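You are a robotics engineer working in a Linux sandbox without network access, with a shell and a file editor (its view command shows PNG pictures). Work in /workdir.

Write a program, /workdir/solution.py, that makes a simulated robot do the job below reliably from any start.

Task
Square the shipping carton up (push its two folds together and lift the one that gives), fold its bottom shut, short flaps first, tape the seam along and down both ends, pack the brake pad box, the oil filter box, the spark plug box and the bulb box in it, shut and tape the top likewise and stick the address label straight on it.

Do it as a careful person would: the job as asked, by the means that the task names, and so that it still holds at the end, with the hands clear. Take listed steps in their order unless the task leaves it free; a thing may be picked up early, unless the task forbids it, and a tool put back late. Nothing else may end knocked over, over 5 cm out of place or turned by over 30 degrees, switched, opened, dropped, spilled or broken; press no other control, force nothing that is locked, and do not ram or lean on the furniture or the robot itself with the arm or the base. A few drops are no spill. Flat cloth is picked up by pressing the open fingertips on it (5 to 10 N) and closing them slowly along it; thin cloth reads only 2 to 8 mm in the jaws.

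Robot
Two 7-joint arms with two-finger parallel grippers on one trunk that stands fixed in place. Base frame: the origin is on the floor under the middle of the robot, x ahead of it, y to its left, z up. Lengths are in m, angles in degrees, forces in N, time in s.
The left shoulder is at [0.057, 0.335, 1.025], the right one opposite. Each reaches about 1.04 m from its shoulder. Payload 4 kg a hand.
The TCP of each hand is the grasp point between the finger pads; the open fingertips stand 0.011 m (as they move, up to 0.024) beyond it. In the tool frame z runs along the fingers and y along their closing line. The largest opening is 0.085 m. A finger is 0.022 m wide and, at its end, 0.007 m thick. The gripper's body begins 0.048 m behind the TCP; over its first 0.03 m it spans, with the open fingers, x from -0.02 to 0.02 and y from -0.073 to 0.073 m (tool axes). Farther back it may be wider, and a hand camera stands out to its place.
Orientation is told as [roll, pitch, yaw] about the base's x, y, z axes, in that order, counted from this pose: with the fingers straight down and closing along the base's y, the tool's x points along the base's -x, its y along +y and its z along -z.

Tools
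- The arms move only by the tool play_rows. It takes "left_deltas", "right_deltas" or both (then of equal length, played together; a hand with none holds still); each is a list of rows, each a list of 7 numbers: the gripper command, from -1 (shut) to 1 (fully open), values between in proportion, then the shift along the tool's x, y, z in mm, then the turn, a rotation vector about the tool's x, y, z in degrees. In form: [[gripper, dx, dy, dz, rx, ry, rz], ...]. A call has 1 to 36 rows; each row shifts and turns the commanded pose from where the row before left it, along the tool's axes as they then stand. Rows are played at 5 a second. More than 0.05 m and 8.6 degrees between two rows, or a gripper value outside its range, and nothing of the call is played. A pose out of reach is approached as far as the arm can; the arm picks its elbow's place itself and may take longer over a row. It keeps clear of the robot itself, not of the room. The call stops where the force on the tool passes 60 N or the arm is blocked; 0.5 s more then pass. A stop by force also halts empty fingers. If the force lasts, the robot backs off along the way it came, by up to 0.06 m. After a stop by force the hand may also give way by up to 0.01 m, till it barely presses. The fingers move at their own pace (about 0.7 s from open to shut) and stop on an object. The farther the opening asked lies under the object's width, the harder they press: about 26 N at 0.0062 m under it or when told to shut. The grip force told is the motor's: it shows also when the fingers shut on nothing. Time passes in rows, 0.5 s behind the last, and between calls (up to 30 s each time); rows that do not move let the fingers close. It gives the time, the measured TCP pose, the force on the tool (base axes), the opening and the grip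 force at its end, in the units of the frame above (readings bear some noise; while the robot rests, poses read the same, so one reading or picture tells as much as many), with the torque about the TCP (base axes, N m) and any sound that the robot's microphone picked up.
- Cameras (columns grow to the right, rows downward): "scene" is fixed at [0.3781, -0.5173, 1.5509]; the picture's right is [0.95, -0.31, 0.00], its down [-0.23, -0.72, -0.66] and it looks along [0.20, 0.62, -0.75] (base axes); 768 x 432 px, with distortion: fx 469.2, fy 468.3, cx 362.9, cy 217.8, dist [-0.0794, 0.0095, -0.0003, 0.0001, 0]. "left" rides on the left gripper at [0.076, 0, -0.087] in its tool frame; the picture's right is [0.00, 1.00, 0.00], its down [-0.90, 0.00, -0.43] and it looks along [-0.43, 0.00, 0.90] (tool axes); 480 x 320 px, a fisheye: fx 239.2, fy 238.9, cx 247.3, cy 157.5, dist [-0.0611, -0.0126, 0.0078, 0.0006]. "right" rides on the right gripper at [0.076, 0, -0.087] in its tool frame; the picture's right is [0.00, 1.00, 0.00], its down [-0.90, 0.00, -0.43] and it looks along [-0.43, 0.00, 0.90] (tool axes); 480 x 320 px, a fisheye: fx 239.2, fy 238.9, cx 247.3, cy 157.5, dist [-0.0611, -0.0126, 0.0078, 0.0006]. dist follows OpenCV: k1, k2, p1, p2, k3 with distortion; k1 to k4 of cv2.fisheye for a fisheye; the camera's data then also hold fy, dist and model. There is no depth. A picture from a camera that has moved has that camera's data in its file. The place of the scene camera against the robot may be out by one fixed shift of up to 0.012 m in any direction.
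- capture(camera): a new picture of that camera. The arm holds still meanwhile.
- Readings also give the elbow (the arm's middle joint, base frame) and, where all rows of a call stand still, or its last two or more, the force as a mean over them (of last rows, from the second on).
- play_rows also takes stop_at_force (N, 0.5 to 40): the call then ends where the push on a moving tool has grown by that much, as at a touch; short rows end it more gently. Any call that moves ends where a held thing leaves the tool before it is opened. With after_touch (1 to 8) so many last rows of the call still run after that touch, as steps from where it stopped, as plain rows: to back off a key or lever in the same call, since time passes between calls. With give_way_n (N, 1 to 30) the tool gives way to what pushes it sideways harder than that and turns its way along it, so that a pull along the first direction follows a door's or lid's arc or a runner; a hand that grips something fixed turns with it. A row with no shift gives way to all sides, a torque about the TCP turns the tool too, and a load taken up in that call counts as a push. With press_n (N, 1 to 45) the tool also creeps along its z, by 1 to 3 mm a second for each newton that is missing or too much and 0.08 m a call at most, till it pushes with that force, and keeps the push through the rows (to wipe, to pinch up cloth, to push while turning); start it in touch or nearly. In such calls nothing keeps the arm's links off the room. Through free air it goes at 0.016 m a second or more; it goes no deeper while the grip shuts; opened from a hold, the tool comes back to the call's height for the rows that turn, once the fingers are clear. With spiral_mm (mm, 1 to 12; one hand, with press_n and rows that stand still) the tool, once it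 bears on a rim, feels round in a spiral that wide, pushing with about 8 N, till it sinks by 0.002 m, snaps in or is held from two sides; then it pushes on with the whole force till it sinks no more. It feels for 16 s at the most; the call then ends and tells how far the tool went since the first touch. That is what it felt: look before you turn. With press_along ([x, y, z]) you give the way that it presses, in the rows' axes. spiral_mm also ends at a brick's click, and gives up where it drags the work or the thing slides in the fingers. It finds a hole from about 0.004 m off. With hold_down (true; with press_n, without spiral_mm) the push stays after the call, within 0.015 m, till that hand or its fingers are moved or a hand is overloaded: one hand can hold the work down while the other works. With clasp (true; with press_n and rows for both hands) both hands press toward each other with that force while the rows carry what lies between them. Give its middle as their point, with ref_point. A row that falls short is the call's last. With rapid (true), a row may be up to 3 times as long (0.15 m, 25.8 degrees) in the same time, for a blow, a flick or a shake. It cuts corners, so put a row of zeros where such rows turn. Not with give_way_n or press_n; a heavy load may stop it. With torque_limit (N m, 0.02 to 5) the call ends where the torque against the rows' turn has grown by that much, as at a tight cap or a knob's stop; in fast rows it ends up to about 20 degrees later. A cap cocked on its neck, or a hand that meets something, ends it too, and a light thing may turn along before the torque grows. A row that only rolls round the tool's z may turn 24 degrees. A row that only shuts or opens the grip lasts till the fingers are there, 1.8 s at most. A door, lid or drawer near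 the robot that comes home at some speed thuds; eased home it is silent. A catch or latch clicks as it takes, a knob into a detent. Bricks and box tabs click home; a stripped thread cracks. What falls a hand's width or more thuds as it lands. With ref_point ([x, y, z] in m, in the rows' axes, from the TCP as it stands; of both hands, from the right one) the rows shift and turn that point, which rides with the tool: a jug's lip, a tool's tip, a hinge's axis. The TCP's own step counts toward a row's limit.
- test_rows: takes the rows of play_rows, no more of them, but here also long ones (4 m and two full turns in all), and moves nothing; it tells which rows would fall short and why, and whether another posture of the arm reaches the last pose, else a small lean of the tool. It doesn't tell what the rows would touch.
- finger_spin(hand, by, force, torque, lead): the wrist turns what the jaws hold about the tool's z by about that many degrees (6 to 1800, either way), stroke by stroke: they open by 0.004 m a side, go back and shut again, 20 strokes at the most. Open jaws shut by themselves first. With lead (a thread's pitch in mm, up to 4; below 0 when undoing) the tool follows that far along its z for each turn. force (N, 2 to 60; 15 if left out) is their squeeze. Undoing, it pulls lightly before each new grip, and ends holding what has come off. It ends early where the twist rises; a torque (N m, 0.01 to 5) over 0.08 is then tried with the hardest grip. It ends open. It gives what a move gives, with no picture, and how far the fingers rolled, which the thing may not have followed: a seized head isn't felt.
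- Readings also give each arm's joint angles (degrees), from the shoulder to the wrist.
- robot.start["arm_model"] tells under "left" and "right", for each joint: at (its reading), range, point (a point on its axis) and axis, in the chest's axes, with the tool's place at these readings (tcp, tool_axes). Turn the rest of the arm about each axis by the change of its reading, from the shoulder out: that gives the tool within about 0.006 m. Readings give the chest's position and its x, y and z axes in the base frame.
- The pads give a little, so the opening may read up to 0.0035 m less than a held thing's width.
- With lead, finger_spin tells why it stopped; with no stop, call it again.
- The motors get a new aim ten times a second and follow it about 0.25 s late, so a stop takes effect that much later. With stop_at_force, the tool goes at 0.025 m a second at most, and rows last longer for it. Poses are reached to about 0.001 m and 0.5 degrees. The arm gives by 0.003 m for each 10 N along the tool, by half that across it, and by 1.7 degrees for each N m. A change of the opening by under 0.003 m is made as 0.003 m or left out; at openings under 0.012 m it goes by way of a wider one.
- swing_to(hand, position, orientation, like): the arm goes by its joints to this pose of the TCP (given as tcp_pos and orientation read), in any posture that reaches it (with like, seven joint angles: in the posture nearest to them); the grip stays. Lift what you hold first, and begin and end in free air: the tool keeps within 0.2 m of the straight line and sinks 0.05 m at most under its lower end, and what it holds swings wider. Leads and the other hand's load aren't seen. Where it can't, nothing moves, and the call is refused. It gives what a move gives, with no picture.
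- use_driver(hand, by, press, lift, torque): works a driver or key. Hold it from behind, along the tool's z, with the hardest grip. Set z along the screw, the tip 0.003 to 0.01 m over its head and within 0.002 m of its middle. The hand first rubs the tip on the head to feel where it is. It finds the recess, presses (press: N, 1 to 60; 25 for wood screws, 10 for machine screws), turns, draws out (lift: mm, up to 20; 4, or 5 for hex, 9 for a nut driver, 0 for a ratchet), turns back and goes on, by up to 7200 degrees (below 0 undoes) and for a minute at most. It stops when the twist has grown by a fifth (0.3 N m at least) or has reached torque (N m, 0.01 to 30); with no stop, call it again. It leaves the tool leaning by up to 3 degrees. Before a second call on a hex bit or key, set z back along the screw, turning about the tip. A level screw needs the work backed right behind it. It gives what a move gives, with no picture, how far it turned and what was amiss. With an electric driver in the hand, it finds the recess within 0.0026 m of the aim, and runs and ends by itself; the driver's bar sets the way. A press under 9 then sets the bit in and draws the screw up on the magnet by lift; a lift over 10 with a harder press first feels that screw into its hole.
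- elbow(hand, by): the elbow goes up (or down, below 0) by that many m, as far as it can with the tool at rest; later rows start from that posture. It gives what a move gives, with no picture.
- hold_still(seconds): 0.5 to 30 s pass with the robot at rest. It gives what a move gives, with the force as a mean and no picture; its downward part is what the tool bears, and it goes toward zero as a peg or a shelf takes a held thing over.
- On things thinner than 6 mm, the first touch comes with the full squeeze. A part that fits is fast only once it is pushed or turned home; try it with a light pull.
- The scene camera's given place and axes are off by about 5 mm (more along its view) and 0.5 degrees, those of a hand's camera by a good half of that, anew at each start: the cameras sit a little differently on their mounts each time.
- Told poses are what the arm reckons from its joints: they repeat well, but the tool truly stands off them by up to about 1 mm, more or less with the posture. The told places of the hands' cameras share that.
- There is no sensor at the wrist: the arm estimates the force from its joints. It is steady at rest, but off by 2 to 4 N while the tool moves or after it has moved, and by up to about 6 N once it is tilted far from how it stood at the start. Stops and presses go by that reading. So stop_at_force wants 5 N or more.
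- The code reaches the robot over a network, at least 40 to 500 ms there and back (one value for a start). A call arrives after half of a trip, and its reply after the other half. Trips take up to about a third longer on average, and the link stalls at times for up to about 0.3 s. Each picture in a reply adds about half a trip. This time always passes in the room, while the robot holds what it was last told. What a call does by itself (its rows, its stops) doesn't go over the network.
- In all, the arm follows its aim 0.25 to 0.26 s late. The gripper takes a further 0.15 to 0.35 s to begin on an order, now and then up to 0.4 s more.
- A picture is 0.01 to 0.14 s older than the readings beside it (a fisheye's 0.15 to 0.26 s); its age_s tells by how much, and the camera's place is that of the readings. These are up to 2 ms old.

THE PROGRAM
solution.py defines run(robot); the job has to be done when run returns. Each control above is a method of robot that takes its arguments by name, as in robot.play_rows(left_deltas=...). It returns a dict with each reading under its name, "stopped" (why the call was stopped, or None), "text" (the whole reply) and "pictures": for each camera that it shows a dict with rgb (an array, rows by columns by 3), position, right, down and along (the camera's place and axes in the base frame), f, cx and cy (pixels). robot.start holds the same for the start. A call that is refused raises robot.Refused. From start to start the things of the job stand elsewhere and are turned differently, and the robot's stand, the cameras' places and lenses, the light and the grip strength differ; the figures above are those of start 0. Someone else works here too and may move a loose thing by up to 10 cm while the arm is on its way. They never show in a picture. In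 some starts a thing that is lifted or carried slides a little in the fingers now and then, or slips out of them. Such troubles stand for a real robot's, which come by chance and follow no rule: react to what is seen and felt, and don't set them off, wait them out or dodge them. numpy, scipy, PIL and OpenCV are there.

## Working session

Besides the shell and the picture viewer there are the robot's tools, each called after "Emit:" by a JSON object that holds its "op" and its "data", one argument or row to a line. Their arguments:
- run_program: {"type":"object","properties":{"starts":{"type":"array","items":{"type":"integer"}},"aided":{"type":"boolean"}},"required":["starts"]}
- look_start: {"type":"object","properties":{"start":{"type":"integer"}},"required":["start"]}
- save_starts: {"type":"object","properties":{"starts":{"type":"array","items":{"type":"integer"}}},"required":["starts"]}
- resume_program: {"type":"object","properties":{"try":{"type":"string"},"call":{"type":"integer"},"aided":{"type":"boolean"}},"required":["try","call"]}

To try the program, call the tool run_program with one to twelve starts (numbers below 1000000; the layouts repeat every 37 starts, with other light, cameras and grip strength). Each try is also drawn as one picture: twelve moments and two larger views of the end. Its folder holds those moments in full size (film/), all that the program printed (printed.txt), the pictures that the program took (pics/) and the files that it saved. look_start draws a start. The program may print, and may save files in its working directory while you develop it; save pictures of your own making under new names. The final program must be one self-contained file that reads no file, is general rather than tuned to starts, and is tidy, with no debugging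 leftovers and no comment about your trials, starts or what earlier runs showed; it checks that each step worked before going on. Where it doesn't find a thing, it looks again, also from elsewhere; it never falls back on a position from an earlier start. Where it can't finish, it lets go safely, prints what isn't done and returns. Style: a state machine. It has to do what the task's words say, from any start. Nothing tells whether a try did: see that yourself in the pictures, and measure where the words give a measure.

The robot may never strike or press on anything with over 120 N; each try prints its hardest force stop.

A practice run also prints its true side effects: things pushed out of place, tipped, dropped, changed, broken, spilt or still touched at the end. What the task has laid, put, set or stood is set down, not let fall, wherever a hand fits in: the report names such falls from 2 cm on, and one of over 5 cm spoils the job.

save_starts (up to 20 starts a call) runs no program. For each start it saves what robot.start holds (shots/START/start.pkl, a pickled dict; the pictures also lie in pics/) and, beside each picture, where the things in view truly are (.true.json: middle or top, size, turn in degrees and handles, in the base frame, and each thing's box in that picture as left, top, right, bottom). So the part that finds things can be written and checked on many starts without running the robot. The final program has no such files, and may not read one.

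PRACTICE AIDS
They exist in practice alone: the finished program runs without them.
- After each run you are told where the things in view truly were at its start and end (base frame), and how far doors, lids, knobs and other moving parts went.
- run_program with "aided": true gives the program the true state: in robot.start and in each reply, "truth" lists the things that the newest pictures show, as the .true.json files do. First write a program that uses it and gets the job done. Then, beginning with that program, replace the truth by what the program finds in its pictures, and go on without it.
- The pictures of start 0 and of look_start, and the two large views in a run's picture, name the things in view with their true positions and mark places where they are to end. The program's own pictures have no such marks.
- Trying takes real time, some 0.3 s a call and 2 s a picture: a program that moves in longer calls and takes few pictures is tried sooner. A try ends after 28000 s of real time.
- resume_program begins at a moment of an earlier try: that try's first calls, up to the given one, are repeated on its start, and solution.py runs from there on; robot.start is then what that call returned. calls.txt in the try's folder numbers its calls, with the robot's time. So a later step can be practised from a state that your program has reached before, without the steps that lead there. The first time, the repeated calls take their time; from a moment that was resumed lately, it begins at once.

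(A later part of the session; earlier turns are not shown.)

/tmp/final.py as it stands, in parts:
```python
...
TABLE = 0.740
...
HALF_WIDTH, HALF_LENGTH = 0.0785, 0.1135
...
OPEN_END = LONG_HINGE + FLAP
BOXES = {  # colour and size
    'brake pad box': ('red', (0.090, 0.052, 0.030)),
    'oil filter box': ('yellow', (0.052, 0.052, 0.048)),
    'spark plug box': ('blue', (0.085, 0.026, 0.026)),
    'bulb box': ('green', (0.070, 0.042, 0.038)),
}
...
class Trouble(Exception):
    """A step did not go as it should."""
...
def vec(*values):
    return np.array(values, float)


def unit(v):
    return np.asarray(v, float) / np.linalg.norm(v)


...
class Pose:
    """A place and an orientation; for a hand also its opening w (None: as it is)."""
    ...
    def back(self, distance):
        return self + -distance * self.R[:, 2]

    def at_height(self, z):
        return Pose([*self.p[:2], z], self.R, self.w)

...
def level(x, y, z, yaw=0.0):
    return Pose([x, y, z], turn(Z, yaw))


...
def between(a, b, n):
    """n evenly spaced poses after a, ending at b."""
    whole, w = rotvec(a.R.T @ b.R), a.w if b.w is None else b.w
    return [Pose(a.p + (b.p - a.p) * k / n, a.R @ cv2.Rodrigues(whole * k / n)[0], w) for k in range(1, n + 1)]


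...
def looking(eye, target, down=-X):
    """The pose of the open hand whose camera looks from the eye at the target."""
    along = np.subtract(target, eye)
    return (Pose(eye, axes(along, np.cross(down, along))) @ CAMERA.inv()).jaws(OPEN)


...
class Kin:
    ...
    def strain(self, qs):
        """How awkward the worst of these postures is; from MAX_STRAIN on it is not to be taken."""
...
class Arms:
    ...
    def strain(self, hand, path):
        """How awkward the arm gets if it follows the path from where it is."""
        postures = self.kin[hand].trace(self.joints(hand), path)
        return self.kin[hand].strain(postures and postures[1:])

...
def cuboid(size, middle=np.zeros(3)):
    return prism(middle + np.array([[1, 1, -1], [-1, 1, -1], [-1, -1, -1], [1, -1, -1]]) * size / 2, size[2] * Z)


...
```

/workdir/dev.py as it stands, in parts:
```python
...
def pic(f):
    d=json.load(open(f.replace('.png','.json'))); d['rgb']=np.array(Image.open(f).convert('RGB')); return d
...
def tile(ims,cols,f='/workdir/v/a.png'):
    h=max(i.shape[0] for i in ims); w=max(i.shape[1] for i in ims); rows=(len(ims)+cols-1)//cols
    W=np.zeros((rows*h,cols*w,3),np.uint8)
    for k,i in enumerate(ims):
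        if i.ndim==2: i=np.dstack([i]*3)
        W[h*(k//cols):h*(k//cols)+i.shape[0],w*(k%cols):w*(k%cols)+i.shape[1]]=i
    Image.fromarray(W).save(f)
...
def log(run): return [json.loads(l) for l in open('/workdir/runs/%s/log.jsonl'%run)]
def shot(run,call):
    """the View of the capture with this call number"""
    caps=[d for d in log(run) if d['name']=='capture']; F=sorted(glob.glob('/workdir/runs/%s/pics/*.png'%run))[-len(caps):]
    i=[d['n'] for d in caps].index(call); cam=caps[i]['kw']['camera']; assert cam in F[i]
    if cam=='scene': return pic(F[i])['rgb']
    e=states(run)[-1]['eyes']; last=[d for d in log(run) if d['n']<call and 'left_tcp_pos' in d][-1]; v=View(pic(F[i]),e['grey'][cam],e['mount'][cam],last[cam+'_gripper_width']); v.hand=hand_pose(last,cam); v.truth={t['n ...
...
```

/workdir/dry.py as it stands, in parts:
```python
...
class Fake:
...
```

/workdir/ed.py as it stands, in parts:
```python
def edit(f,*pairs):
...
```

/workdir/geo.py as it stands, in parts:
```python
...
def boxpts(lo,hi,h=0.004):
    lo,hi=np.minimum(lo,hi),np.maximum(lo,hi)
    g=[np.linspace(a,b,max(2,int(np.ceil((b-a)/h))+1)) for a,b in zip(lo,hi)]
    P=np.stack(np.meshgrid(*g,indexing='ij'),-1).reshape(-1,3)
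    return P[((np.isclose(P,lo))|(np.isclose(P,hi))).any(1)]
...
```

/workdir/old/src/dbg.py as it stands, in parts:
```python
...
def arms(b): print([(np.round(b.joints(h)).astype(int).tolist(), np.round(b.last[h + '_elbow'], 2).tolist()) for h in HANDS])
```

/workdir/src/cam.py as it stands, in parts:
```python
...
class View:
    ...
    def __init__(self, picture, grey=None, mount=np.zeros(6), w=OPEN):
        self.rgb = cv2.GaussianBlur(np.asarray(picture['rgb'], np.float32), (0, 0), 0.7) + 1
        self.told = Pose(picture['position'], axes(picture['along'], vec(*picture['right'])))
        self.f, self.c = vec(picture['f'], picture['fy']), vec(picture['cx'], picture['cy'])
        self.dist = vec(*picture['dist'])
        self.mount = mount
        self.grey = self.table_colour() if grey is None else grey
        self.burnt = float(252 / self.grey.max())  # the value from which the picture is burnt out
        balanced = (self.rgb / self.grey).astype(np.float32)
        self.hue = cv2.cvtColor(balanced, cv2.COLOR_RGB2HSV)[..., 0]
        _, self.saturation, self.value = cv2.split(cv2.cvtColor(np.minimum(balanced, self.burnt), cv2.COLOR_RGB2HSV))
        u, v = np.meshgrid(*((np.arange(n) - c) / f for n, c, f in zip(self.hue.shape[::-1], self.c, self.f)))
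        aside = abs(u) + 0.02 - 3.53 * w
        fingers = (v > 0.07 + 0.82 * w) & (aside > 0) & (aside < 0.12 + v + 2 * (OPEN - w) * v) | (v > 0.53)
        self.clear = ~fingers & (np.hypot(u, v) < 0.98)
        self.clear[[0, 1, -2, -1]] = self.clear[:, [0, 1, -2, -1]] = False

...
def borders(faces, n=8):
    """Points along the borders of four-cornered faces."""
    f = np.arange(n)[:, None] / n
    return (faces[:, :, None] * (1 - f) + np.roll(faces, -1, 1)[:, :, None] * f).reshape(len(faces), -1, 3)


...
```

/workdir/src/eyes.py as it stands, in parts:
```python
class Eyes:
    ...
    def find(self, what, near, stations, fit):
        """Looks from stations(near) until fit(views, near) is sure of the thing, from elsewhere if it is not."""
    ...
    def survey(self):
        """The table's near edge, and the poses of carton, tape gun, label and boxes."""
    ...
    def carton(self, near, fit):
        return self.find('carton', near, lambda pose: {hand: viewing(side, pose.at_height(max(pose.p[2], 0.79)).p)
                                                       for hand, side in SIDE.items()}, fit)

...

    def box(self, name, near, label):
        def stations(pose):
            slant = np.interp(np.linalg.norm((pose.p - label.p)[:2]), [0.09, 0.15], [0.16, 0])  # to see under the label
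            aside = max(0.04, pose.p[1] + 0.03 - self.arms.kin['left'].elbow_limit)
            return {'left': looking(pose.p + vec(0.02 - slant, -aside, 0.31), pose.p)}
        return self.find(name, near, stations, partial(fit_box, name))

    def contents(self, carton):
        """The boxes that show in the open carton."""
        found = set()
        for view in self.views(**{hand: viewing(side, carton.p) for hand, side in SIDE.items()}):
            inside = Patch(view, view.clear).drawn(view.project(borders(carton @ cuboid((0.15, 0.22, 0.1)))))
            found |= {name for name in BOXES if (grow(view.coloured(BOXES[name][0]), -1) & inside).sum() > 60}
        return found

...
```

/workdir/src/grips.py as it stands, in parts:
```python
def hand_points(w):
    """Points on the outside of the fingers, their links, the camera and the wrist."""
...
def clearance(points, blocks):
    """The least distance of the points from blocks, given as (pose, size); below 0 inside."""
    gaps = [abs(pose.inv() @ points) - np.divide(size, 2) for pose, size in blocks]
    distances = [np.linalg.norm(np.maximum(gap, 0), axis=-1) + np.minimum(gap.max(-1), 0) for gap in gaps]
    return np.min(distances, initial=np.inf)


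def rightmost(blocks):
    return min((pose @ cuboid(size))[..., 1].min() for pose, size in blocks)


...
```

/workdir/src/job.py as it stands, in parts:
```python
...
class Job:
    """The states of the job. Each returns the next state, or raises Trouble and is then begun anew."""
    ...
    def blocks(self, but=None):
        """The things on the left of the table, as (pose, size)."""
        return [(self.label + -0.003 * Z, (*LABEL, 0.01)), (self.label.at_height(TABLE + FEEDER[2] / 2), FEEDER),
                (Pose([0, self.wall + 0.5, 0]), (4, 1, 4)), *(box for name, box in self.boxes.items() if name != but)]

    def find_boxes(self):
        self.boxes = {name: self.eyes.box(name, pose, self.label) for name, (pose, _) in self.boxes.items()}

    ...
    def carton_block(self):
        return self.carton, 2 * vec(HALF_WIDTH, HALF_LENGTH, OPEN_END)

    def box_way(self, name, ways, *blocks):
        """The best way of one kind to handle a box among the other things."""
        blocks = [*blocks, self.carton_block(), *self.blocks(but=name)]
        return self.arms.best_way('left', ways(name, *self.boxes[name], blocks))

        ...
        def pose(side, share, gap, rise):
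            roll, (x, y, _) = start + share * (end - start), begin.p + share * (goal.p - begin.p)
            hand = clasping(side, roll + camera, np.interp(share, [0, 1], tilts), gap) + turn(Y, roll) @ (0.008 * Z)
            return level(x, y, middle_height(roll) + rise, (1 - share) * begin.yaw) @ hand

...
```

View /workdir/v/a.png

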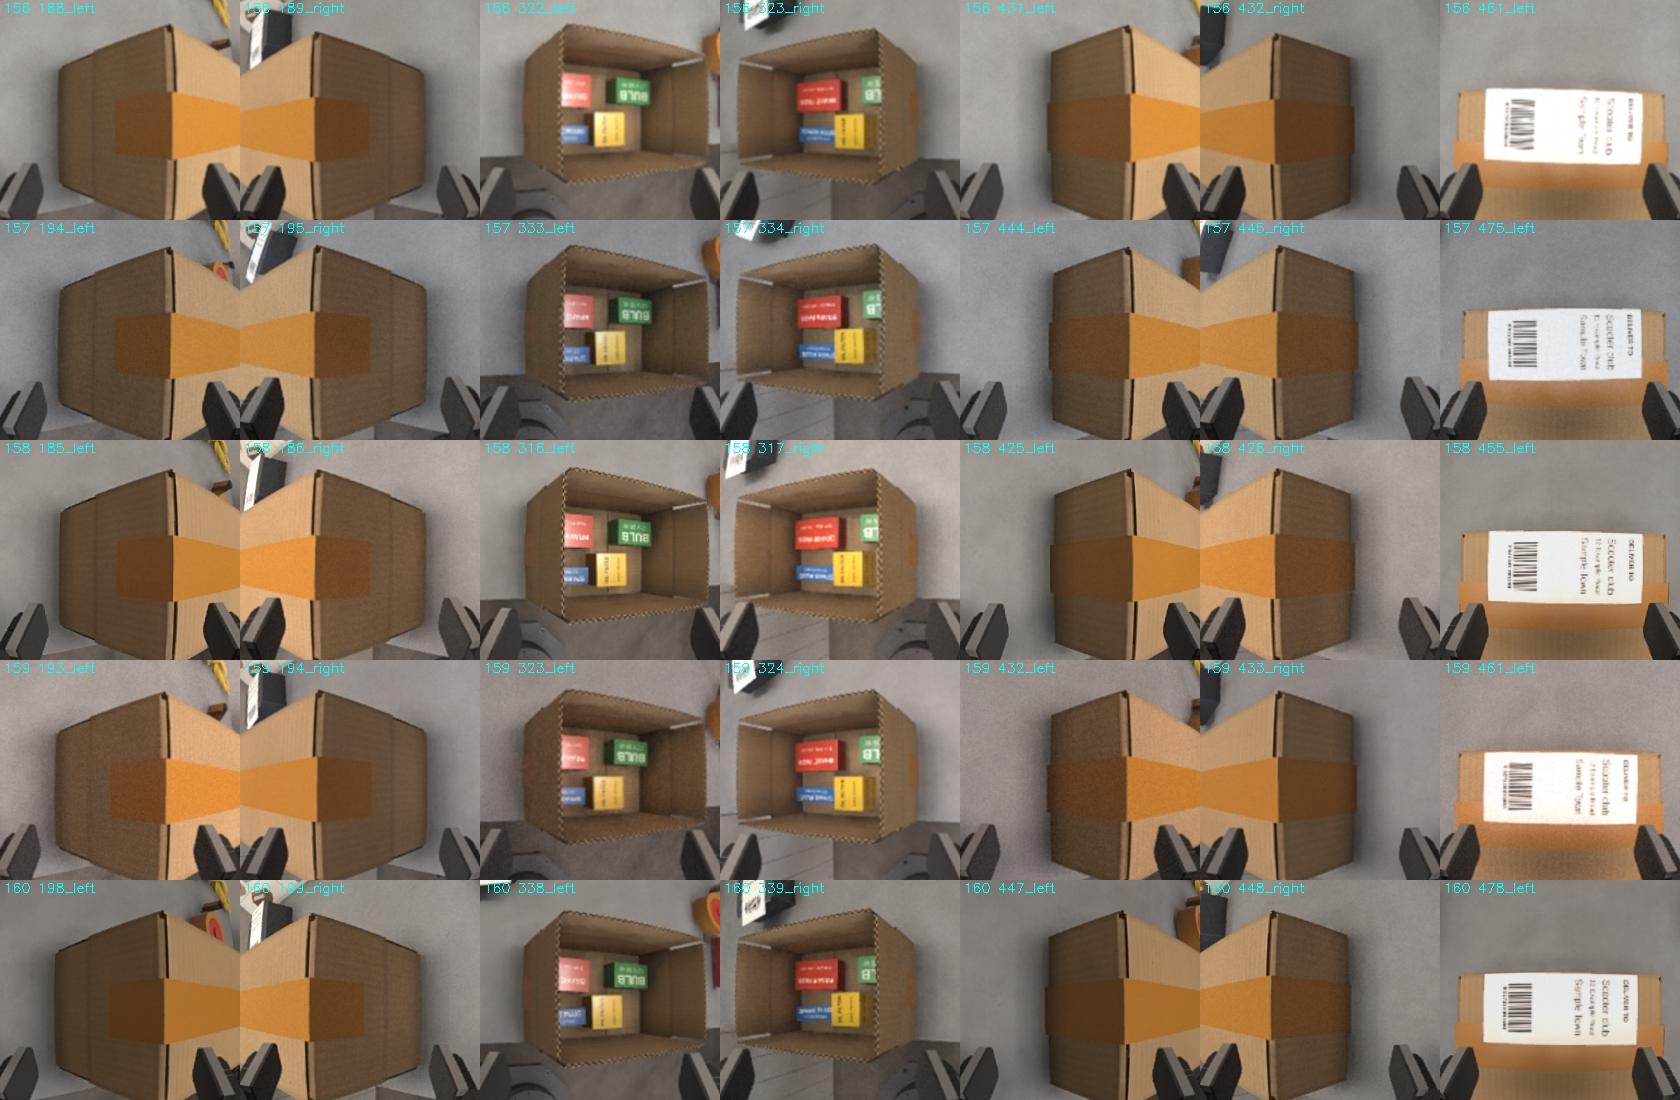

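```bash
cd /workdir && cat > t41.py <<'E'
from dev import *
run='079_start155'
caps=[int(l.split()[0]) for l in open('runs/%s/calls.txt'%run) if 'capture' in l]
F=sorted(glob.glob('runs/%s/pics/*.png'%run))[3:]
print(len(caps),len(F))
ims=[]
for n in (383,391,392,398,400,402,404,406,408):
    f=F[caps.index(n)]
    im=pic(f)['rgb'].copy(); cv2.putText(im,'%d %s'%(n,f[-13:]),(3,14),0,0.5,(0,255,255)); ims.append(im)
    print(n,f,pic(f)['position'])
tile(ims,3)
E
python3 t41.py
```

```text
210 210
383 runs/079_start155/pics/437_left.png [0.6496, 0.3661, 0.9148]
391 runs/079_start155/pics/445_left.png [0.5325, 0.1682, 1.1497]
392 runs/079_start155/pics/446_right.png [0.5334, -0.2337, 1.1485]
398 runs/079_start155/pics/452_left.png [0.579, 0.3157, 1.0741]
400 runs/079_start155/pics/454_left.png [0.5941, 0.3157, 1.104]
402 runs/079_start155/pics/456_left.png [0.519, 0.3158, 1.134]
404 runs/079_start155/pics/458_left.png [0.5796, 0.3153, 1.074]
406 runs/079_start155/pics/460_left.png [0.5946, 0.3154, 1.1043]
408 runs/079_start155/pics/462_left.png [0.52, 0.3151, 1.1337]
```

View /workdir/v/a.png

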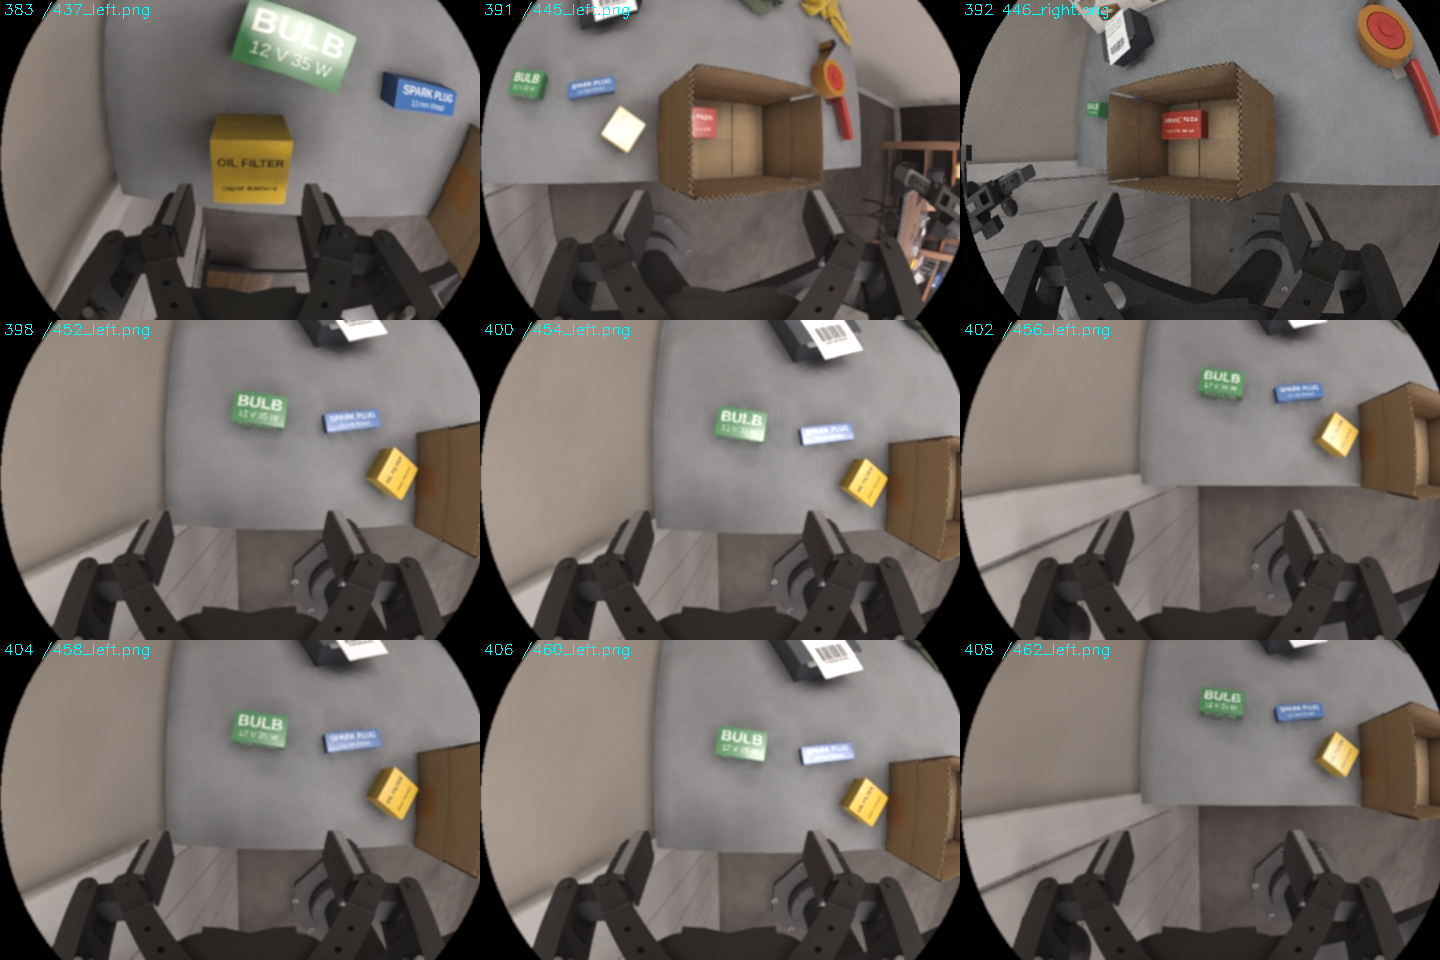

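```bash
cd /workdir && grep -H "box slipped" runs/*/printed.txt | sed 's/printed.txt//' ; echo; ls -d runs/0[5-7]* | wc -l; grep -h -v "slipped" runs/07[3-9]*/printed.txt | sort | uniq -c | sort -rn | cut -c1-170 | head -20; cat t17.py; cat x_drop.py; cat dry.py | head -80
```

```text
runs/062_start11/:take_box: the spark plug box slipped out of the fingers
runs/062_start35/:take_box: the spark plug box slipped out of the fingers
runs/062_start35/:take_box: the spark plug box slipped out of the fingers
runs/066_start27/:pack_box: the spark plug box slipped out of the fingers
runs/068_start47/:take_box: the spark plug box slipped out of the fingers
runs/068_start50/:pack_box: the spark plug box slipped out of the fingers
runs/068_start50/:pack_box: the spark plug box slipped out of the fingers
runs/073_start108/:take_box: the brake pad box slipped out of the fingers
runs/073_start110/:take_box: the spark plug box slipped out of the fingers
runs/074_start113/:take_box: the spark plug box slipped out of the fingers
runs/074_start115/:take_box: the spark plug box slipped out of the fingers
runs/075_start129/:take_box: the spark plug box slipped out of the fingers
runs/075_start135/:take_box: the brake pad box slipped out of the fingers
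runs/075_start135/:take_box: the oil filter box slipped out of the fingers
runs/078_start140/:take_box: the brake pad box slipped out of the fingers
runs/079_start155/:pack_box: the oil filter box slipped out of the fingers

175
     12 take_label: the label is not to be seen
     11 take_box: the oil filter box is not to be seen
     11 check_gun: the fingers missed the tape gun
      6 take_box: the oil filter box is not where it was
      2 take_box: the bulb box is not where it was
      2 square: something lies beside the folds
      1 check_gun: right hand out of reach, approached as far as the arm can: row 2 (row 2: the arm would meet the other arm; short by 0.017 m and 3.0 degrees)
      1 Not done: the job from the step "take label" on.
      1 Not done: the job from the step "take box" on.
      1 Not done: the job from the step "check gun" on.
import dry as D
from dry import *
def trial(seed):
    rng=np.random.default_rng(seed); n=int(rng.integers(37)); D.N=str(n); r=Fake(n); r.swings=[]; job=r.job=Job(r); job.survey()
    job.upright=True; job.berth=rightmost(job.boxes.values()) - HALF_LENGTH - 0.055; job.carton=level(job.edge+0.08,job.berth,0.79)
    names=list(BOXES)[max(0,rng.integers(-2,4)):]; job.boxes={k:job.boxes[k] for k in names}; name=names[max(0,rng.integers(-2,len(names)))]; pose,size=job.boxes[name]
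    brink = Pose([job.edge - 0.5, 0, TABLE]), (1, 4, 0.024); blocks=[brink,(job.carton, 2 * vec(HALF_WIDTH, HALF_LENGTH, OPEN_END))]+job.blocks(but=name)
    for i in range(3000):
        a=rng.uniform(0,360); d=rng.uniform(0.02,0.1); new=level(*(pose.p+d*vec(cosd(a),sind(a),0)),pose.yaw+rng.normal()*20)
        c=clearance(new@boxpts(-vec(*size)/2,vec(*size)/2,0.01),blocks)
        if 0<c<0.012: break
    job.boxes[name]=(new,size); st=job.take_box; seq=[]; out=''; t=time.time()
    try:
        while st!=job.fold:
            if st==job.free_box:
                nm=next(iter(job.boxes)); b=job.box_way(nm,box_drags,brink)
                if b:
                    _,a,e=b; bl=[blocks[1]]+job.blocks(but=nm)
                    room=min(clearance(p@hand_points(a.w),bl) for p in [*between(a.back(0.09),a,9),*between(a,e,4)]); P,sz=job.boxes[nm]
                    out+=' [%s %s lean %.0f room %.0f/%.0f]'%(nm[:4],(1000*(e.p-a.p))[:2].round(),np.degrees(np.arccos(-a.R[2,2])),1000*room,1000*clearance((P+(e.p-a.p))@borders(cuboid(sz)),bl+[brink]))
                else: raise Trouble('no drag')
            seq.append(st.__name__); st=st()
            if seq.count('free_box')>4: raise Trouble('loop')
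    except Trouble as e:
        import traceback; out+=' FAIL %s %s'%([(f.name,f.lineno) for f in traceback.extract_tb(e.__traceback__)][1:3],e)
    k=job.arms.kin['left']; s=max(k.strain([l[1]['left']]) for l in r.log[20::3]); wall=min(LAY[D.N]['wall']-max(armpts(k,l[1]['left'])[:,1].max()+0.05,(l[2]['left']@hand_points(l[2]['left'].w))[:,1].max()) for l in r.log[20::3])
    print(seed,n,len(names),name[:4],new.p[:2].round(3),round(new.yaw),'s%.0f w%.0f'%(s,1000*wall),out,flush=True)
    if V:
        W={}
        for tag,q,P,sw,c in r.log[20:]:
            A=armpts(k,q['left']); w=(LAY[D.N]['wall']-A[:,1].max()-0.05,LAY[D.N]['wall']-(P['left']@hand_points(P['left'].w))[:,1].max()); tag+=' SW'*bool(sw)
            if min(w)<W.get(tag,(0.01,))[0]: W[tag]=(min(w),np.round(w,3),int(A[:,1].argmax()),q['left'].round(),P['left'].p.round(3))
        print('  wall',LAY[D.N]['wall'],job.wall)
        for t,w in W.items(): print('   ',t,*w[1:])
V=sys.argv[1]=='v'
for seed in (map(int,sys.argv[2:]) if V else range(*map(int,sys.argv[1:]))): trial(seed)
MAX_VISITS=12
_mv=Arms.move; DROPS=[]
def move(self,*a,**k):
    p=k.get('right')
    if self.holding.get('right')=='tape gun' and isinstance(p,list) and len(p)==9 and 'take_gun' in SPY.tag() and len(DROPS)<2:
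        rng=np.random.default_rng(int(1e4*abs(self.joints('right')).sum())); i=int(rng.integers(4,10)); DROPS.append(i)
        _mv(self,speed=0.1,right=p[:i]+[p[i-1].jaws(0.045)],wait=0.8); self.holding.pop('right')
        raise Trouble('test drop at %d'%i)
    return _mv(self,*a,**k)
Arms.move=move
_rel=Arms.release
def release(self,hand,w):
    self.robot.capture(camera='scene'); _rel(self,hand,w); self.robot.capture(camera='scene')
Arms.release=release
import os; os.environ['OMP_NUM_THREADS']='1'
from dev import *
for _f in ('arms','eyes','job'): exec(open('/workdir/src/%s.py'%_f).read())
exec(open('/workdir/geo.py').read())
import inspect
LAY=json.load(open('layouts.json'))
class Fake:
    class Refused(Exception): pass
    def __init__(s,n):
        s.start=pickle.load(open('shots/%d/start.pkl'%n,'rb')); s.k={h:Kin(s.start,h) for h in SIDE}
        s.q={h:vec(*s.start[h+'_joint angles']) for h in SIDE}; s.t=0; s.log=[]
        s.P={h:Pose(s.start[h+'_tcp_pos'],Rot.from_euler('xyz',s.start[h+'_orientation'],degrees=True).as_matrix()@FINGERS_DOWN,OPEN) for h in SIDE}
    def rep(s):
        r={'stopped':None,'text':'','clock':s.t}
        for h in SIDE:
            r[h+'_tcp_pos']=s.P[h].p; r[h+'_orientation']=Rot.from_matrix(s.P[h].R@FINGERS_DOWN.T).as_euler('xyz',degrees=True); r[h+'_gripper_width']=s.P[h].w; r[h+'_joint angles']=s.q[h]; r[h+'_force']=[0,0,0]; r[h+'_grasp_force']=20
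        return r
    def tag(s):
        f=inspect.currentframe(); t=[]
        while f:
            if isinstance(f.f_locals.get('self'),(Job,Eyes)) and f.f_code.co_name not in('both','come_down','go_up'): t.append('%s:%d'%(f.f_code.co_name,f.f_lineno) if isinstance(f.f_locals.get('self'),Job) else 'look')
            f=f.f_back
        return ('T' if s.job.upright else 'B')+'/'.join(dict.fromkeys(t[::-1]))
    def play_rows(s,left_deltas=None,right_deltas=None,**kw):
        tag=s.tag()
        for i in range(len(left_deltas or right_deltas)):
            for h,d in zip(SIDE,(left_deltas,right_deltas)):
                if d:
                    r=d[i]; assert np.linalg.norm(r[1:4])<=50 and np.linalg.norm(r[4:])<=8.6
                    s.P[h]=s.P[h]@Pose(vec(*r[1:4])/1000,cv2.Rodrigues(np.radians(r[4:]))[0],(r[0]+1)*OPEN/2)
                    q=s.k[h].ik(s.P[h],s.q[h])
                    if q is None: raise Trouble('fake: out of reach')
                    s.q[h]=q
            s.t+=0.2; s.log.append((tag,dict(s.q),dict(s.P),False,s.ctx()))
        s.t+=0.8; return s.rep()
    def swing_to(s,hand,position,orientation,like):
        q0=s.q[hand]; tag=s.tag(); n=int(abs(like-q0).max()/8)+2; w=s.P[hand].w
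        s.swings.append('%s.%s%d'%(tag.split(':')[0],hand[0],abs(like-q0).max()))
        for q in np.linspace(q0,like,n):
            s.q[hand]=q; s.P[hand]=s.k[hand].fk(q)[0].jaws(w); s.t+=0.2; s.log.append((tag,dict(s.q),dict(s.P),hand,s.ctx()))
        return s.rep()
    def ctx(s):
        f=inspect.currentframe(); free=False
        while f: free|=f.f_code.co_name=='reach'; f=f.f_back
        return s.job.carton,dict(s.job.arms.holding),free,getattr(s.job.eyes,'form',None)
    def hold_still(s,seconds): s.t+=seconds; return s.rep()
exec(open('dryeyes.py').read())
def dry(n,verbose=False):
    global N; N=str(n); r=Fake(n); r.swings=[]; job=r.job=Job(r); st=job.survey; err=''
    try:
        seq=[]
        while st:
            seq.append(st.__name__); st=st()
            if len(seq)>60: raise Trouble(seq[-5:])
    except Trouble as e:
        import traceback; err='FAIL %s %s %s'%(job.upright,[(f.name,f.lineno) for f in traceback.extract_tb(e.__traceback__)][1:4],e)
    W={}; r.k=job.arms.kin
    for tag,q,P,sw,(C,hold,free,form) in r.log:
        A={h:armpts(r.k[h],q[h]) for h in SIDE}; A2={h:np.vstack([A[h],np.linspace(P[h].back(0.15).p,P[h].back(0.05).p,5)]) for h in SIDE}
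        d=cKDTree(A2['left']).query(A2['right'])[0].min()
        w=W.setdefault(tag,dict(sl=0,sr=0,aa=9,wall=9,hh=999,sw=9)); w['q']=q
        w['sl']=max(w['sl'],r.k['left'].strain([q['left']])); w['sr']=max(w['sr'],r.k['right'].strain([q['right']])); w['aa']=min(w['aa'],d)
        w['wall']=min(w['wall'],LAY[N]['wall']-max(A['left'][:,1].max()+0.05,(P['left']@hand_points(P['left'].w))[:,1].max()))
        if d<0.2: w['hh']=min(w['hh'],gap(hp(P['left'])[::3],hp(P['right'])[::3]))
        if hold.get('right'): w['hh']=min(w['hh'],gap(P['right']@GUN_GRIP.inv()@GUNPTS[::3],hp(P['left'])[::3]),gap(P['right']@GUN_GRIP.inv()@GUNPTS[::3],A['left'])-48)
        if free and form is not None:
            for h in SIDE:
                if last[h] is P[h]: continue
                pts=np.vstack([hp(P[h])[::7],A[h]-0.045*Z])
                if hold.get(h)=='tape gun': pts=np.vstack([pts,P[h]@GUN_GRIP.inv()@GUNPTS[::5]])
                top=(C@form)[...,2].max()
                w['sw']=min(w['sw'],clearance(pts,[(C.at_height(top-0.2),(0.157 if C.p[2]>0.75 else 0.25,0.227,0.4)),(level(job.edge+0.5,0,0.315),(1,2,1))]))
        last=P
    print('== %d t=%.0f %s swings %s'%(n,r.t,err,len(r.swings)))
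    for i,(tag,w) in enumerate(W.items()):
        if verbose or (i and (w['sl']>6 or w['sr']>6 or w['aa']<0.118 or w['wall']<0.015 or w['hh']<12 or w['sw']<0.02 and 'check_tape' not in tag)):
            print('   %-28s str %.1f %.1f aa %.3f hh %3.0f wall %.3f sw %.3f'%(tag,w['sl'],w['sr'],w['aa'],w['hh'],w['wall'],w['sw']),*([np.round(w['q'][h]).astype(int).tolist() for h in SIDE] if verbose else []))
    return r
if __name__=='__main__':
    for a in sys.argv[1:]: dry(int(a.strip('v')),'v' in a); sys.stdout.flush()
```

```bash
cd /workdir && cat src/kin.py; cat ed.py; cat rep.py | head -40; nproc
```

```text
# ---------------------------------------------------------------- the arms

class Kin:
    """Kinematics of one arm, to foresee the postures that a path leads through."""

    def __init__(self, start, hand):
        model = start['arm_model'][hand]
        origin, chest = np.array(start['chest position']), np.array(start['chest axes'])
        self.side = SIDE[hand]
        self.elbow_limit = 0.4  # a wall stands close on the left
        self.obstacles = []
        self.at = np.array(model['at'])
        self.lo, self.hi = np.array(model['range']).T
        self.points = np.array(model['point']) @ chest + origin
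        self.axes = np.array([unit(a) for a in model['axis']]) @ chest
        self.tool = Pose(model['tcp'] @ chest + origin, Rot.from_matrix((model['tool_axes'] @ chest).T).as_matrix())
        self.K = np.array([skew(a) for a in self.axes])
        self.K2 = self.K @ self.K

    def fk(self, q):
        """The tool's pose, and a point and the axis of each joint."""
        R, t, points, axes_ = np.eye(3), np.zeros(3), np.empty((7, 3)), np.empty((7, 3))
        d = np.radians(np.asarray(q) - self.at)[:, None, None]
        for i, T in enumerate(np.eye(3) + np.sin(d) * self.K + (1 - np.cos(d)) * self.K2):
            points[i], axes_[i] = R @ self.points[i] + t, R @ self.axes[i]
            R = R @ T
            t = points[i] - R @ self.points[i]
        return Pose(t, R) @ self.tool, points, axes_

    def ik(self, goal, q, fixed=()):
        """The posture nearest to q that reaches the goal, joint limits aside; None if there is none."""
        q = np.array(q, float)
        for _ in range(40):
            tool, points, axes_ = self.fk(q)
            miss = np.r_[goal.p - tool.p, 0.3 * rotvec(goal.R @ tool.R.T)]
            if np.linalg.norm(miss) < 5e-4:
                return q
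            J = np.vstack([np.cross(axes_, tool.p - points).T, 0.3 * axes_.T])
            J[:, list(fixed)] = 0
            dq = np.degrees(J.T @ np.linalg.solve(J @ J.T + 1e-4 * np.eye(6), miss))
            q += dq * min(1, 25 / max(1e-9, abs(dq).max()))
        return None

    def trace(self, q, poses):
        """The postures along the straight legs through the poses; None if the arm can't follow."""
        a, out = self.fk(q)[0], [np.array(q, float)]
        for b in poses:
            for c in between(a, b, steps(a, b, 0.04, 8)):
                out.append(self.ik(c, out[-1]))
                if out[-1] is None:
                    return None
            a = b
        return out

    def gaps(self, joints):
        """The room between the elbow and the wall, and between the forearm and the trunk or an obstacle."""
        forearm = np.linspace(joints[3], joints[5], 12)
        trunk = np.minimum(forearm[:, 2:], 1.2) * Z
        room = min(np.linalg.norm(forearm - trunk, axis=1).min() - 0.105, clearance(forearm, self.obstacles) - 0.04)
        return vec(self.elbow_limit - joints[3, 1], room)

    def strain(self, qs):
        """How awkward the worst of these postures is; from MAX_STRAIN on it is not to be taken."""
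        if qs is None:
            return np.inf
        worst = 0
        for q in qs:
            joints = self.fk(q)[1]
            ahead, out, high = joints[3] * vec(1, self.side, 1)
            room = np.minimum(q - self.lo, self.hi - q)
            cost = np.sum(np.maximum(0, 12 - room) ** 2) / 10 + (q[2] / 70) ** 2 + (q[4] / 130) ** 4
            cost += max(0, 0.2 - out) * 10 + max(0, 1.05 - high) * 60 + max(0, -ahead) * 50
            cost += 13 * np.sum(np.maximum(0, 1 - self.gaps(joints) / (0.07, 0.035)) ** 2)
            cost += sum(5 * np.exp(-(bend / 22) ** 2 - (cosd(twist) / 0.4) ** 2)  # singular shoulder or wrist
                        for bend, twist in (q[[1, 2]], q[[5, 4]]))
            worst = max(worst, cost)
        return worst

    def can_follow(self, q, poses):
        """Whether the poses are in reach without the arm closing in on the wall or the trunk."""
        gaps = [self.gaps(self.fk(posture)[1]) for posture in self.trace(q, poses) or []]
        return bool(gaps) and np.all(np.min(gaps, 0) > np.minimum(0, gaps[0] - 0.005))

    def postures(self, pose):
        """Postures that reach the pose: the elbow at many places, the wrist either way over."""
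        d = pose.p - 0.31 * pose.R[:, 2] - self.points[1]
        seeds = ([-self.side * np.degrees(np.arctan2(d[1], d[0])), 45, 0, 85, a, b, 0]
                 for b in (60, -60) for a in (0, 70, -70))
        middle = next((q for q in (self.ik(pose, s, [2]) for s in seeds) if q is not None), None)
        found = []
        for sweep in (range(0, 121, 10), range(-10, -121, -10)):
            q = middle
            for j3 in sweep:
                if q is None or (q := self.ik(pose, np.r_[q[:2], j3, q[3:]], [2])) is None:
                    break
                found += [wrap(q), wrap(q * [1, 1, 1, 1, 1, -1, 1] + [0, 0, 0, 0, 180, 0, 180])]
        return [q for q in found if self.strain([q]) < MAX_STRAIN]

    def best_postures(self, path, now):
        """(strain, posture) at the path's start, those first that are near and follow it easily."""
        ranked = []
        def price(strain, q): return strain + abs(q - now).max() / 150
        for q in sorted(self.postures(path[0]), key=lambda q: price(self.strain([q]), q)):
            if len(ranked) > 3 and price(self.strain([q]), q) > price(*ranked[0]):
                break
            strain = self.strain(self.trace(q, path[1:]))
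            if strain < MAX_STRAIN:
                ranked = sorted(ranked + [(strain, q)], key=lambda r: price(*r))
        return ranked


def edit(f,*pairs):
    s=open('/workdir/src/%s.py'%f).read()
    for a,b in pairs:
        if isinstance(a,tuple):
            i=s.index(a[0]); j=s.index(a[1],i); s=s[:i]+b+s[j:]
        else:
            assert s.count(a)==1,(f,a,s.count(a)); s=s.replace(a,b)
    open('/workdir/src/%s.py'%f,'w').write(s)
# rep.py RUNPREFIX : a short report of each try
from dev import *
for f in sorted(glob.glob('runs/%s*'%sys.argv[1])):
    run=f.split('/')[-1]; S=states(run); L=log(run)
    seq=[s['state'] for s in S]; c=Counter(seq)
    print(run,'t',[d['clock'] for d in L if 'clock' in d][-1],'last',seq[-2],{k:v for k,v in c.items() if v!={'lay_out':3,'stand':2,'fold':4,'take_gun':2,'tape':2,'leave_seam':2,'put_gun_back':2,'check_tape':2,'check_gun':2,'turn_over':2,'take_box':4,'pack_box':4,'check_packed':4}.get(k,1)})
    for l in open(f+'/out.txt'):
        if l.startswith('TROUBLE') or l.startswith('  !') and 'left the tool' not in l: print('   ',l.strip()[:170])
    for d in L:
        h=str(d.get('heard') or '')
        if 'thud' in h: print('    thud',d['n'],d['tag'][-30:])
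2
```

```bash
cd /workdir && cat dryeyes.py | head -70; grep -n "slipped" -B3 -A12 runs/066_start27/out.txt runs/068_start50/out.txt | grep -i -E "spark|TROUBLE|left the" | cut -c1-220
```

```text
class Dummy:
    def patch(self,*a): return None
gun_patch=box_patch=label_patch=lambda *a: None
def _grasp(self,hand,name,w,width,play=0): self.move(**{hand:self.aim[hand].jaws(w)}); self.holding[hand]=self.last=name
Arms.grasp=_grasp
_pause=Arms.pause
def pause(self,s): _pause(self,s); e=self.robot.job.eyes; e.shear=90; e.flaps=(50,90,50,90) if s<10 else (0,0,0,0)
Arms.pause=pause
class Eyes(Eyes):
    shear=2; was=False
    def view(self,h): return Dummy()
    def expect(self,*a): pass
    def survey(self):
        L=LAY[N]; C=level(*L['flat']); flat=level(L['edge']+0.16,C.p[1],TABLE)
        for q in (False,True): self.views(**{hand: surveying(side, flat.p, q) for hand, side in SIDE.items()})
        return L['edge'],C,level(*L['gun']),level(*L['label']),{k:(level(*v),BOXES[k][1]) for k,v in L['boxes'].items()}
    def find(self,what,near,stations,fit):
        if self.robot.job.upright!=self.was: self.was=True; self.flaps=(0,0,0,0)
        if fit is fit_lying: self.form=lying_shape(self.shear)
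        if fit is fit_standing: self.form=carton_shape(self.flaps)
        self.views(**stations(near))
        if fit is fit_gun: near=self.robot.job.gun_home
        if getattr(fit,'func',0) is fit_rolled:
            self.form=carton_shape(); return near,{0.79:0,0.86:180}.get(round(near.p[2],2),90)
        return near,([self.shear] if fit is fit_lying else self.flaps if fit is fit_standing else BOXES[what][1] if what in BOXES else ON_BACK)
    def gun_grip(self): self.flaps=(90,)*4; return GUN_GRIP.turned(Y,-float(os.environ.get('DROOP',0)))
    def taped(self,carton): self.views(**{hand: carton @ facing_end(side) for hand, side in SIDE.items()}); return 1

    def contents(self,carton):
        self.views(**{hand: viewing(side, carton.p) for hand, side in SIDE.items()}); return [self.arms.last]
free_end=lambda *a: 0
_fb=Job.free_box
def free_box(self):
    n=next(iter(self.boxes)); _,a,b=self.box_way(n,box_drags,(Pose([self.edge - 0.5, 0, TABLE]), (1, 4, 0.024))); r=_fb(self); self.boxes[n]=(self.boxes[n][0]+(b.p-a.p),self.boxes[n][1]); return r
Job.free_box=free_box
runs/066_start27/out.txt-92-  ! 307 work:1617/state:1697/pack_box:1512 heard: thud | stopped in row 4 (left hand): the held thing left the tool
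runs/066_start27/out.txt:93:TROUBLE 307 the spark plug box slipped out of the fingers [('pack_box', 1512), ('move', 323), ('play', 345)]
runs/066_start27/out.txt-98-   see 318 spark plug box [0.5341, 0.1815, 0.753, 96.5693] [0.08 0.03 0.03] 0.9 | true ([0.535, 0.181, 0.753], -84.0, 0, '')
runs/066_start27/out.txt-99-   see 320 spark plug box [0.5359, 0.182, 0.753, 95.8861] [0.08 0.03 0.03] 0.95 | true ([0.535, 0.181, 0.753], -84.0, 0, '')
runs/068_start50/out.txt-83-  ! 277 work:1638/state:1718/pack_box:1542 heard: thud | stopped in row 5 (left hand): the held thing left the tool
runs/068_start50/out.txt:84:TROUBLE 277 the spark plug box slipped out of the fingers [('pack_box', 1542), ('move', 326), ('play', 345)]
runs/068_start50/out.txt-89-   see 288 spark plug box [0.5915, 0.2294, 0.753, 71.8022] [0.08 0.03 0.03] 0.88 | true ([0.593, 0.229, 0.753], -108.0, 0, '')
runs/068_start50/out.txt-90-   see 290 spark plug box [0.5931, 0.2292, 0.753, 71.6457] [0.08 0.03 0.03] 0.96 | true ([0.593, 0.229, 0.753], -108.0, 0, '')
runs/068_start50/out.txt-93-  ! 297 work:1638/state:1718/pack_box:1542 heard: thud | stopped in row 7 (left hand): the held thing left the tool
runs/068_start50/out.txt:94:TROUBLE 297 the spark plug box slipped out of the fingers [('pack_box', 1542), ('move', 326), ('play', 345)]
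runs/068_start50/out.txt-99-   see 308 spark plug box [0.5822, 0.197, 0.753, -140.063] [0.08 0.03 0.03] 0.94 | true ([0.582, 0.196, 0.753], -141.0, 0, '')
runs/068_start50/out.txt-100-   see 310 spark plug box [0.5824, 0.1966, 0.753, -140.9835] [0.08 0.03 0.03] 0.96 | true ([0.582, 0.196, 0.753], -141.0, 0, '')
```

```bash
cd /workdir && python3 - <<'E'
from ed import *
edit('eyes',(("    def box(self, name, near, label):","    def contents("),
'''    def box(self, name, near, label, carton):
        """Looks for a box where it was; failing that, beside and behind the carton, where it may have fallen."""
        def stations(pose):
            from_label, from_carton = ((pose.p - other.p) * vec(1, 1, 0) for other in (label, carton))
            slant = np.interp(np.linalg.norm(from_label), [0.09, 0.15], [0.16, 0])  # to see under the label
            past = np.interp(np.linalg.norm(from_carton), [0.13, 0.18], [0.06, 0])  # to see past the carton's wall
            aside = max(0.04, pose.p[1] + 0.03 - self.arms.kin['left'].elbow_limit)
            return {'left': looking(pose.p + vec(0.02 - slant, -aside, 0.31) + past * unit(from_carton), pose.p)}

        for place in near, carton + 0.17 * Y, carton + vec(0.12, 0.08, 0):
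            with suppress(Trouble):
                return self.find(name, place.at_height(near.p[2]), stations, partial(fit_box, name))
        raise Trouble(f'the {name} is nowhere to be seen')

'''))
edit('job',("self.eyes.box(name, pose, self.label) for name, (pose, _) in self.boxes.items()}","self.eyes.box(name, box[0], self.label, self.carton) for name, box in self.boxes.items()}"))
E
cat > t42.py <<'E'
import dry as D
from dry import *
def trial(seed):
    rng=np.random.default_rng(seed); n=int(rng.integers(37)); D.N=str(n); r=Fake(n); r.swings=[]; job=r.job=Job(r); job.survey()
    job.upright=True; job.berth=rightmost(job.boxes.values()) - HALF_LENGTH - 0.055; job.carton=level(job.edge+0.08,job.berth,0.79)
    names=list(BOXES)[rng.integers(0,4):]; job.boxes={k:job.boxes[k] for k in names}; name=names[0]; pose,size=job.boxes[name]
    if rng.random()<0.25: size=(size[0],size[2],size[1])
    brink = Pose([job.edge - 0.5, 0, TABLE]), (1, 4, 0.024); blocks=[brink,(job.carton, 2 * vec(HALF_WIDTH, HALF_LENGTH, OPEN_END))]+job.blocks(but=name)
    for i in range(3000):
        new=level(job.carton.p[0]+0.01+rng.normal()*0.025,job.berth+HALF_LENGTH+rng.uniform(0.01,0.1),TABLE+size[2]/2,rng.uniform(0,360))
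        c=clearance(new@boxpts(-vec(*size)/2,vec(*size)/2,0.01),blocks)
        if 0<c: break
    gap=clearance(new@boxpts(-vec(*size)/2,vec(*size)/2,0.01),blocks[1:2])
    job.boxes[name]=(new,size); st=job.take_box; seq=[]; out=''; t=time.time()
    try:
        while st!=job.fold:
            if st==job.free_box:
                nm=next(iter(job.boxes)); b=job.box_way(nm,box_drags,brink)
                if b:
                    _,a,e=b; bl=[job.carton_block()]+job.blocks(but=nm)
                    room=min(clearance(p@hand_points(a.w),bl) for p in [*between(a.back(0.09),a,9),*between(a,e,4)]); P,sz=job.boxes[nm]
                    out+=' [%s %s lean %.0f room %.0f/%.0f]'%(nm[:4],(1000*(e.p-a.p))[:2].round(),np.degrees(np.arccos(-a.R[2,2])),1000*room,1000*clearance((P+(e.p-a.p))@borders(cuboid(sz)),bl+[brink]))
                else: raise Trouble('no drag')
            seq.append(st.__name__); st=st()
            if seq.count('free_box')>4: raise Trouble('loop')
    except Trouble as e:
        import traceback; out+=' FAIL %s %s'%([(f.name,f.lineno) for f in traceback.extract_tb(e.__traceback__)][1:3],e)
    k=job.arms.kin['left']; s=max(k.strain([l[1]['left']]) for l in r.log[20::3])
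    cl=min((clearance(np.vstack([l[2]['left']@hand_points(l[2]['left'].w)]),[(l[4][0],blocks[1][1])]),l[0]) for l in r.log[20:] if 'pack_box' not in l[0] and 'place' not in l[0] and l[0][0]=='T')
    print(seed,n,name[:4],size[2],'gap %.0f'%(1000*gap),round(new.yaw),'s%.0f carton %.0f %s'%(s,1000*cl[0],cl[1] if cl[0]<0.005 else ''),out,flush=True)
for seed in range(*map(int,sys.argv[1:])): trial(seed)
E
(timeout 560 python3 t42.py 0 40 > d1.txt 2>&1 &); timeout 560 python3 t42.py 40 80 > d2.txt 2>&1; sleep 3; cat d1.txt d2.txt
```

```text
0 31 spar 0.026 gap 21 -97 s1 carton 20  
1 17 spar 0.026 gap 51 112 s4 carton 30  
2 30 oil  0.048 gap 35 -158 s2 carton 23  
3 30 brak 0.052 gap 25 34 s1 carton 17  
4 26 bulb 0.038 gap 41 63 s1 carton 28  
5 24 bulb 0.038 gap 4 19 s1 carton 7   [bulb [-12.  33.] lean 45 room 9/32]
6 16 spar 0.026 gap 27 119 s4 carton 20  
7 34 spar 0.026 gap 8 109 s4 carton 16  
8 26 oil  0.048 gap 44 -47 s4 carton 29   [bulb [-34.   8.] lean 15 room 24/73]
9 15 bulb 0.038 gap 41 -102 s2 carton 27  
10 28 bulb 0.042 gap 2 -175 s1 carton -0 Tfree_box:34/free_box:387  [bulb [-5. 60.] lean 45 room -0/29]
11 4 brak 0.03 gap 15 133 s4 carton 18  
12 22 oil  0.048 gap 34 41 s1 carton 17   [spar [-35.   5.] lean 15 room 29/16]
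13 33 bulb 0.038 gap 44 1 s1 carton 16   [bulb [-1. 35.] lean 15 room 16/64]
14 5 bulb 0.038 gap 47 -129 s1 carton 30  
15 34 spar 0.026 gap 32 124 s4 carton 20  
16 19 spar 0.026 gap 3 -136 s2 carton 14  
17 27 bulb 0.042 gap 5 77 s2 carton 10  
18 33 oil  0.048 gap 33 -152 s3 carton 8  
19 21 oil  0.048 gap 49 -166 s2 carton 13  
20 33 oil  0.048 gap 21 147 s3 carton 12  
21 11 bulb 0.038 gap 9 40 s1 carton 8   [bulb [-23.  27.] lean 30 room 8/7]
22 28 oil  0.052 gap 39 165 s2 carton 23  
23 1 spar 0.026 gap 20 149 s4 carton 6  
24 14 oil  0.048 gap 21 -157 s2 carton 13  
25 18 brak 0.052 gap 28 1 s1 carton 9   [brak [-0. 35.] lean 30 room 12/31]
26 31 oil  0.052 gap 41 -67 s2 carton 11  
27 0 spar 0.026 gap 10 -25 s4 carton 11   [spar [15. 32.] lean 45 room 12/41]
28 24 bulb 0.038 gap 58 -18 s2 carton 13  
29 34 brak 0.03 gap 47 -50 s4 carton 34  
30 3 brak 0.03 gap 14 -78 s4 carton 13  
31 20 bulb 0.042 gap 13 -116 s1 carton 14  
32 32 brak 0.03 gap 45 -118 s3 carton 31  
33 32 oil  0.048 gap 46 -164 s3 carton 12  
34 2 brak 0.03 gap 42 -36 s1 carton 14  
35 3 oil  0.048 gap 59 35 s1 carton 13  
36 14 brak 0.03 gap 8 -45 s4 carton 16  
37 5 spar 0.026 gap 29 115 s4 carton 20  
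38 9 oil  0.052 gap 35 -24 s4 carton 21  
39 36 spar 0.026 gap 6 -151 s2 carton 10   [spar [-17.  31.] lean 45 room 10/34] [bulb [-34.  -6.] lean 15 room 19/62]
40 20 spar 0.026 gap 10 122 s4 carton 17  
41 24 bulb 0.038 gap 44 -54 s2 carton 29  
42 3 bulb 0.038 gap 36 34 s1 carton 20  
43 18 spar 0.026 gap 52 -149 s2 carton 24  
44 24 brak 0.03 gap 45 58 s4 carton 6   [spar [-32. -13.] lean 30 room 10/42]
45 34 spar 0.026 gap 67 -176 s1 carton 18  
46 18 bulb 0.042 gap 34 -24 s2 carton 9  
47 3 spar 0.026 gap 16 -64 s4 carton 15  
48 4 oil  0.048 gap 36 -125 s2 carton 28  
49 1 oil  0.048 gap 30 -124 s2 carton 20  
50 28 bulb 0.038 gap 61 85 s2 carton 36  
51 14 bulb 0.038 gap 45 -96 s1 carton 28  
52 35 spar 0.026 gap 29 6 s4 carton 16   [spar [-3. 35.] lean 30 room 18/60]
53 27 brak 0.03 gap 46 38 s4 carton 30   [spar [-34.  -6.] lean 15 room 20/57]
54 11 brak 0.03 gap 20 122 s4 carton 22  
55 35 bulb 0.038 gap 8 177 s1 carton 7   [bulb [ 3. 60.] lean 45 room 7/49]
56 13 spar 0.026 gap 51 -164 s1 carton 12  
57 2 spar 0.026 gap 4 142 s4 carton 10   [spar [22. 27.] lean 30 room 10/36]
58 18 oil  0.048 gap 1 50 s1 carton 5   [oil  [23. 27.] lean 45 room 5/28]
59 29 spar 0.026 gap 66 153 s1 carton 23  
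60 6 oil  0.052 gap 64 -49 s2 carton 13  
61 15 oil  0.048 gap 40 156 s2 carton 28  
62 16 spar 0.026 gap 17 -45 s4 carton 17  
63 16 spar 0.026 gap 11 72 s2 carton 11  
64 18 bulb 0.038 gap 59 -135 s2 carton 37  
65 6 brak 0.03 gap 7 -33 s4 carton 7  
66 34 bulb 0.038 gap 39 170 s1 carton 15   [bulb [ 6. 34.] lean 15 room 15/46]
67 28 oil  0.052 gap 2 -145 s3 carton 8   [oil  [-20.  29.] lean 60 room 8/29]
68 18 oil  0.048 gap 37 -9 s2 carton 21  
69 1 spar 0.026 gap 62 172 s2 carton 10  
70 23 oil  0.048 gap 69 -93 s1 carton 26  
71 35 oil  0.048 gap 35 74 s4 carton 21   [spar [-35.   5.] lean 15 room 26/42]
72 35 bulb 0.042 gap 32 19 s2 carton 11   [bulb [-11.  33.] lean 30 room 11/15]
73 30 oil  0.048 gap 68 79 s2 carton 24  
74 7 bulb 0.038 gap 37 -157 s2 carton 11  
75 24 brak 0.052 gap 40 -24 s4 carton 6   [spar [-32. -13.] lean 30 room 10/42]
76 20 bulb 0.038 gap 40 28 s1 carton 18  
77 2 bulb 0.038 gap 46 33 s1 carton 28  
78 27 oil  0.048 gap 49 134 s4 carton 33   [spar [-34.  -6.] lean 15 room 20/57]
79 3 bulb 0.042 gap 15 135 s1 carton 13  
```

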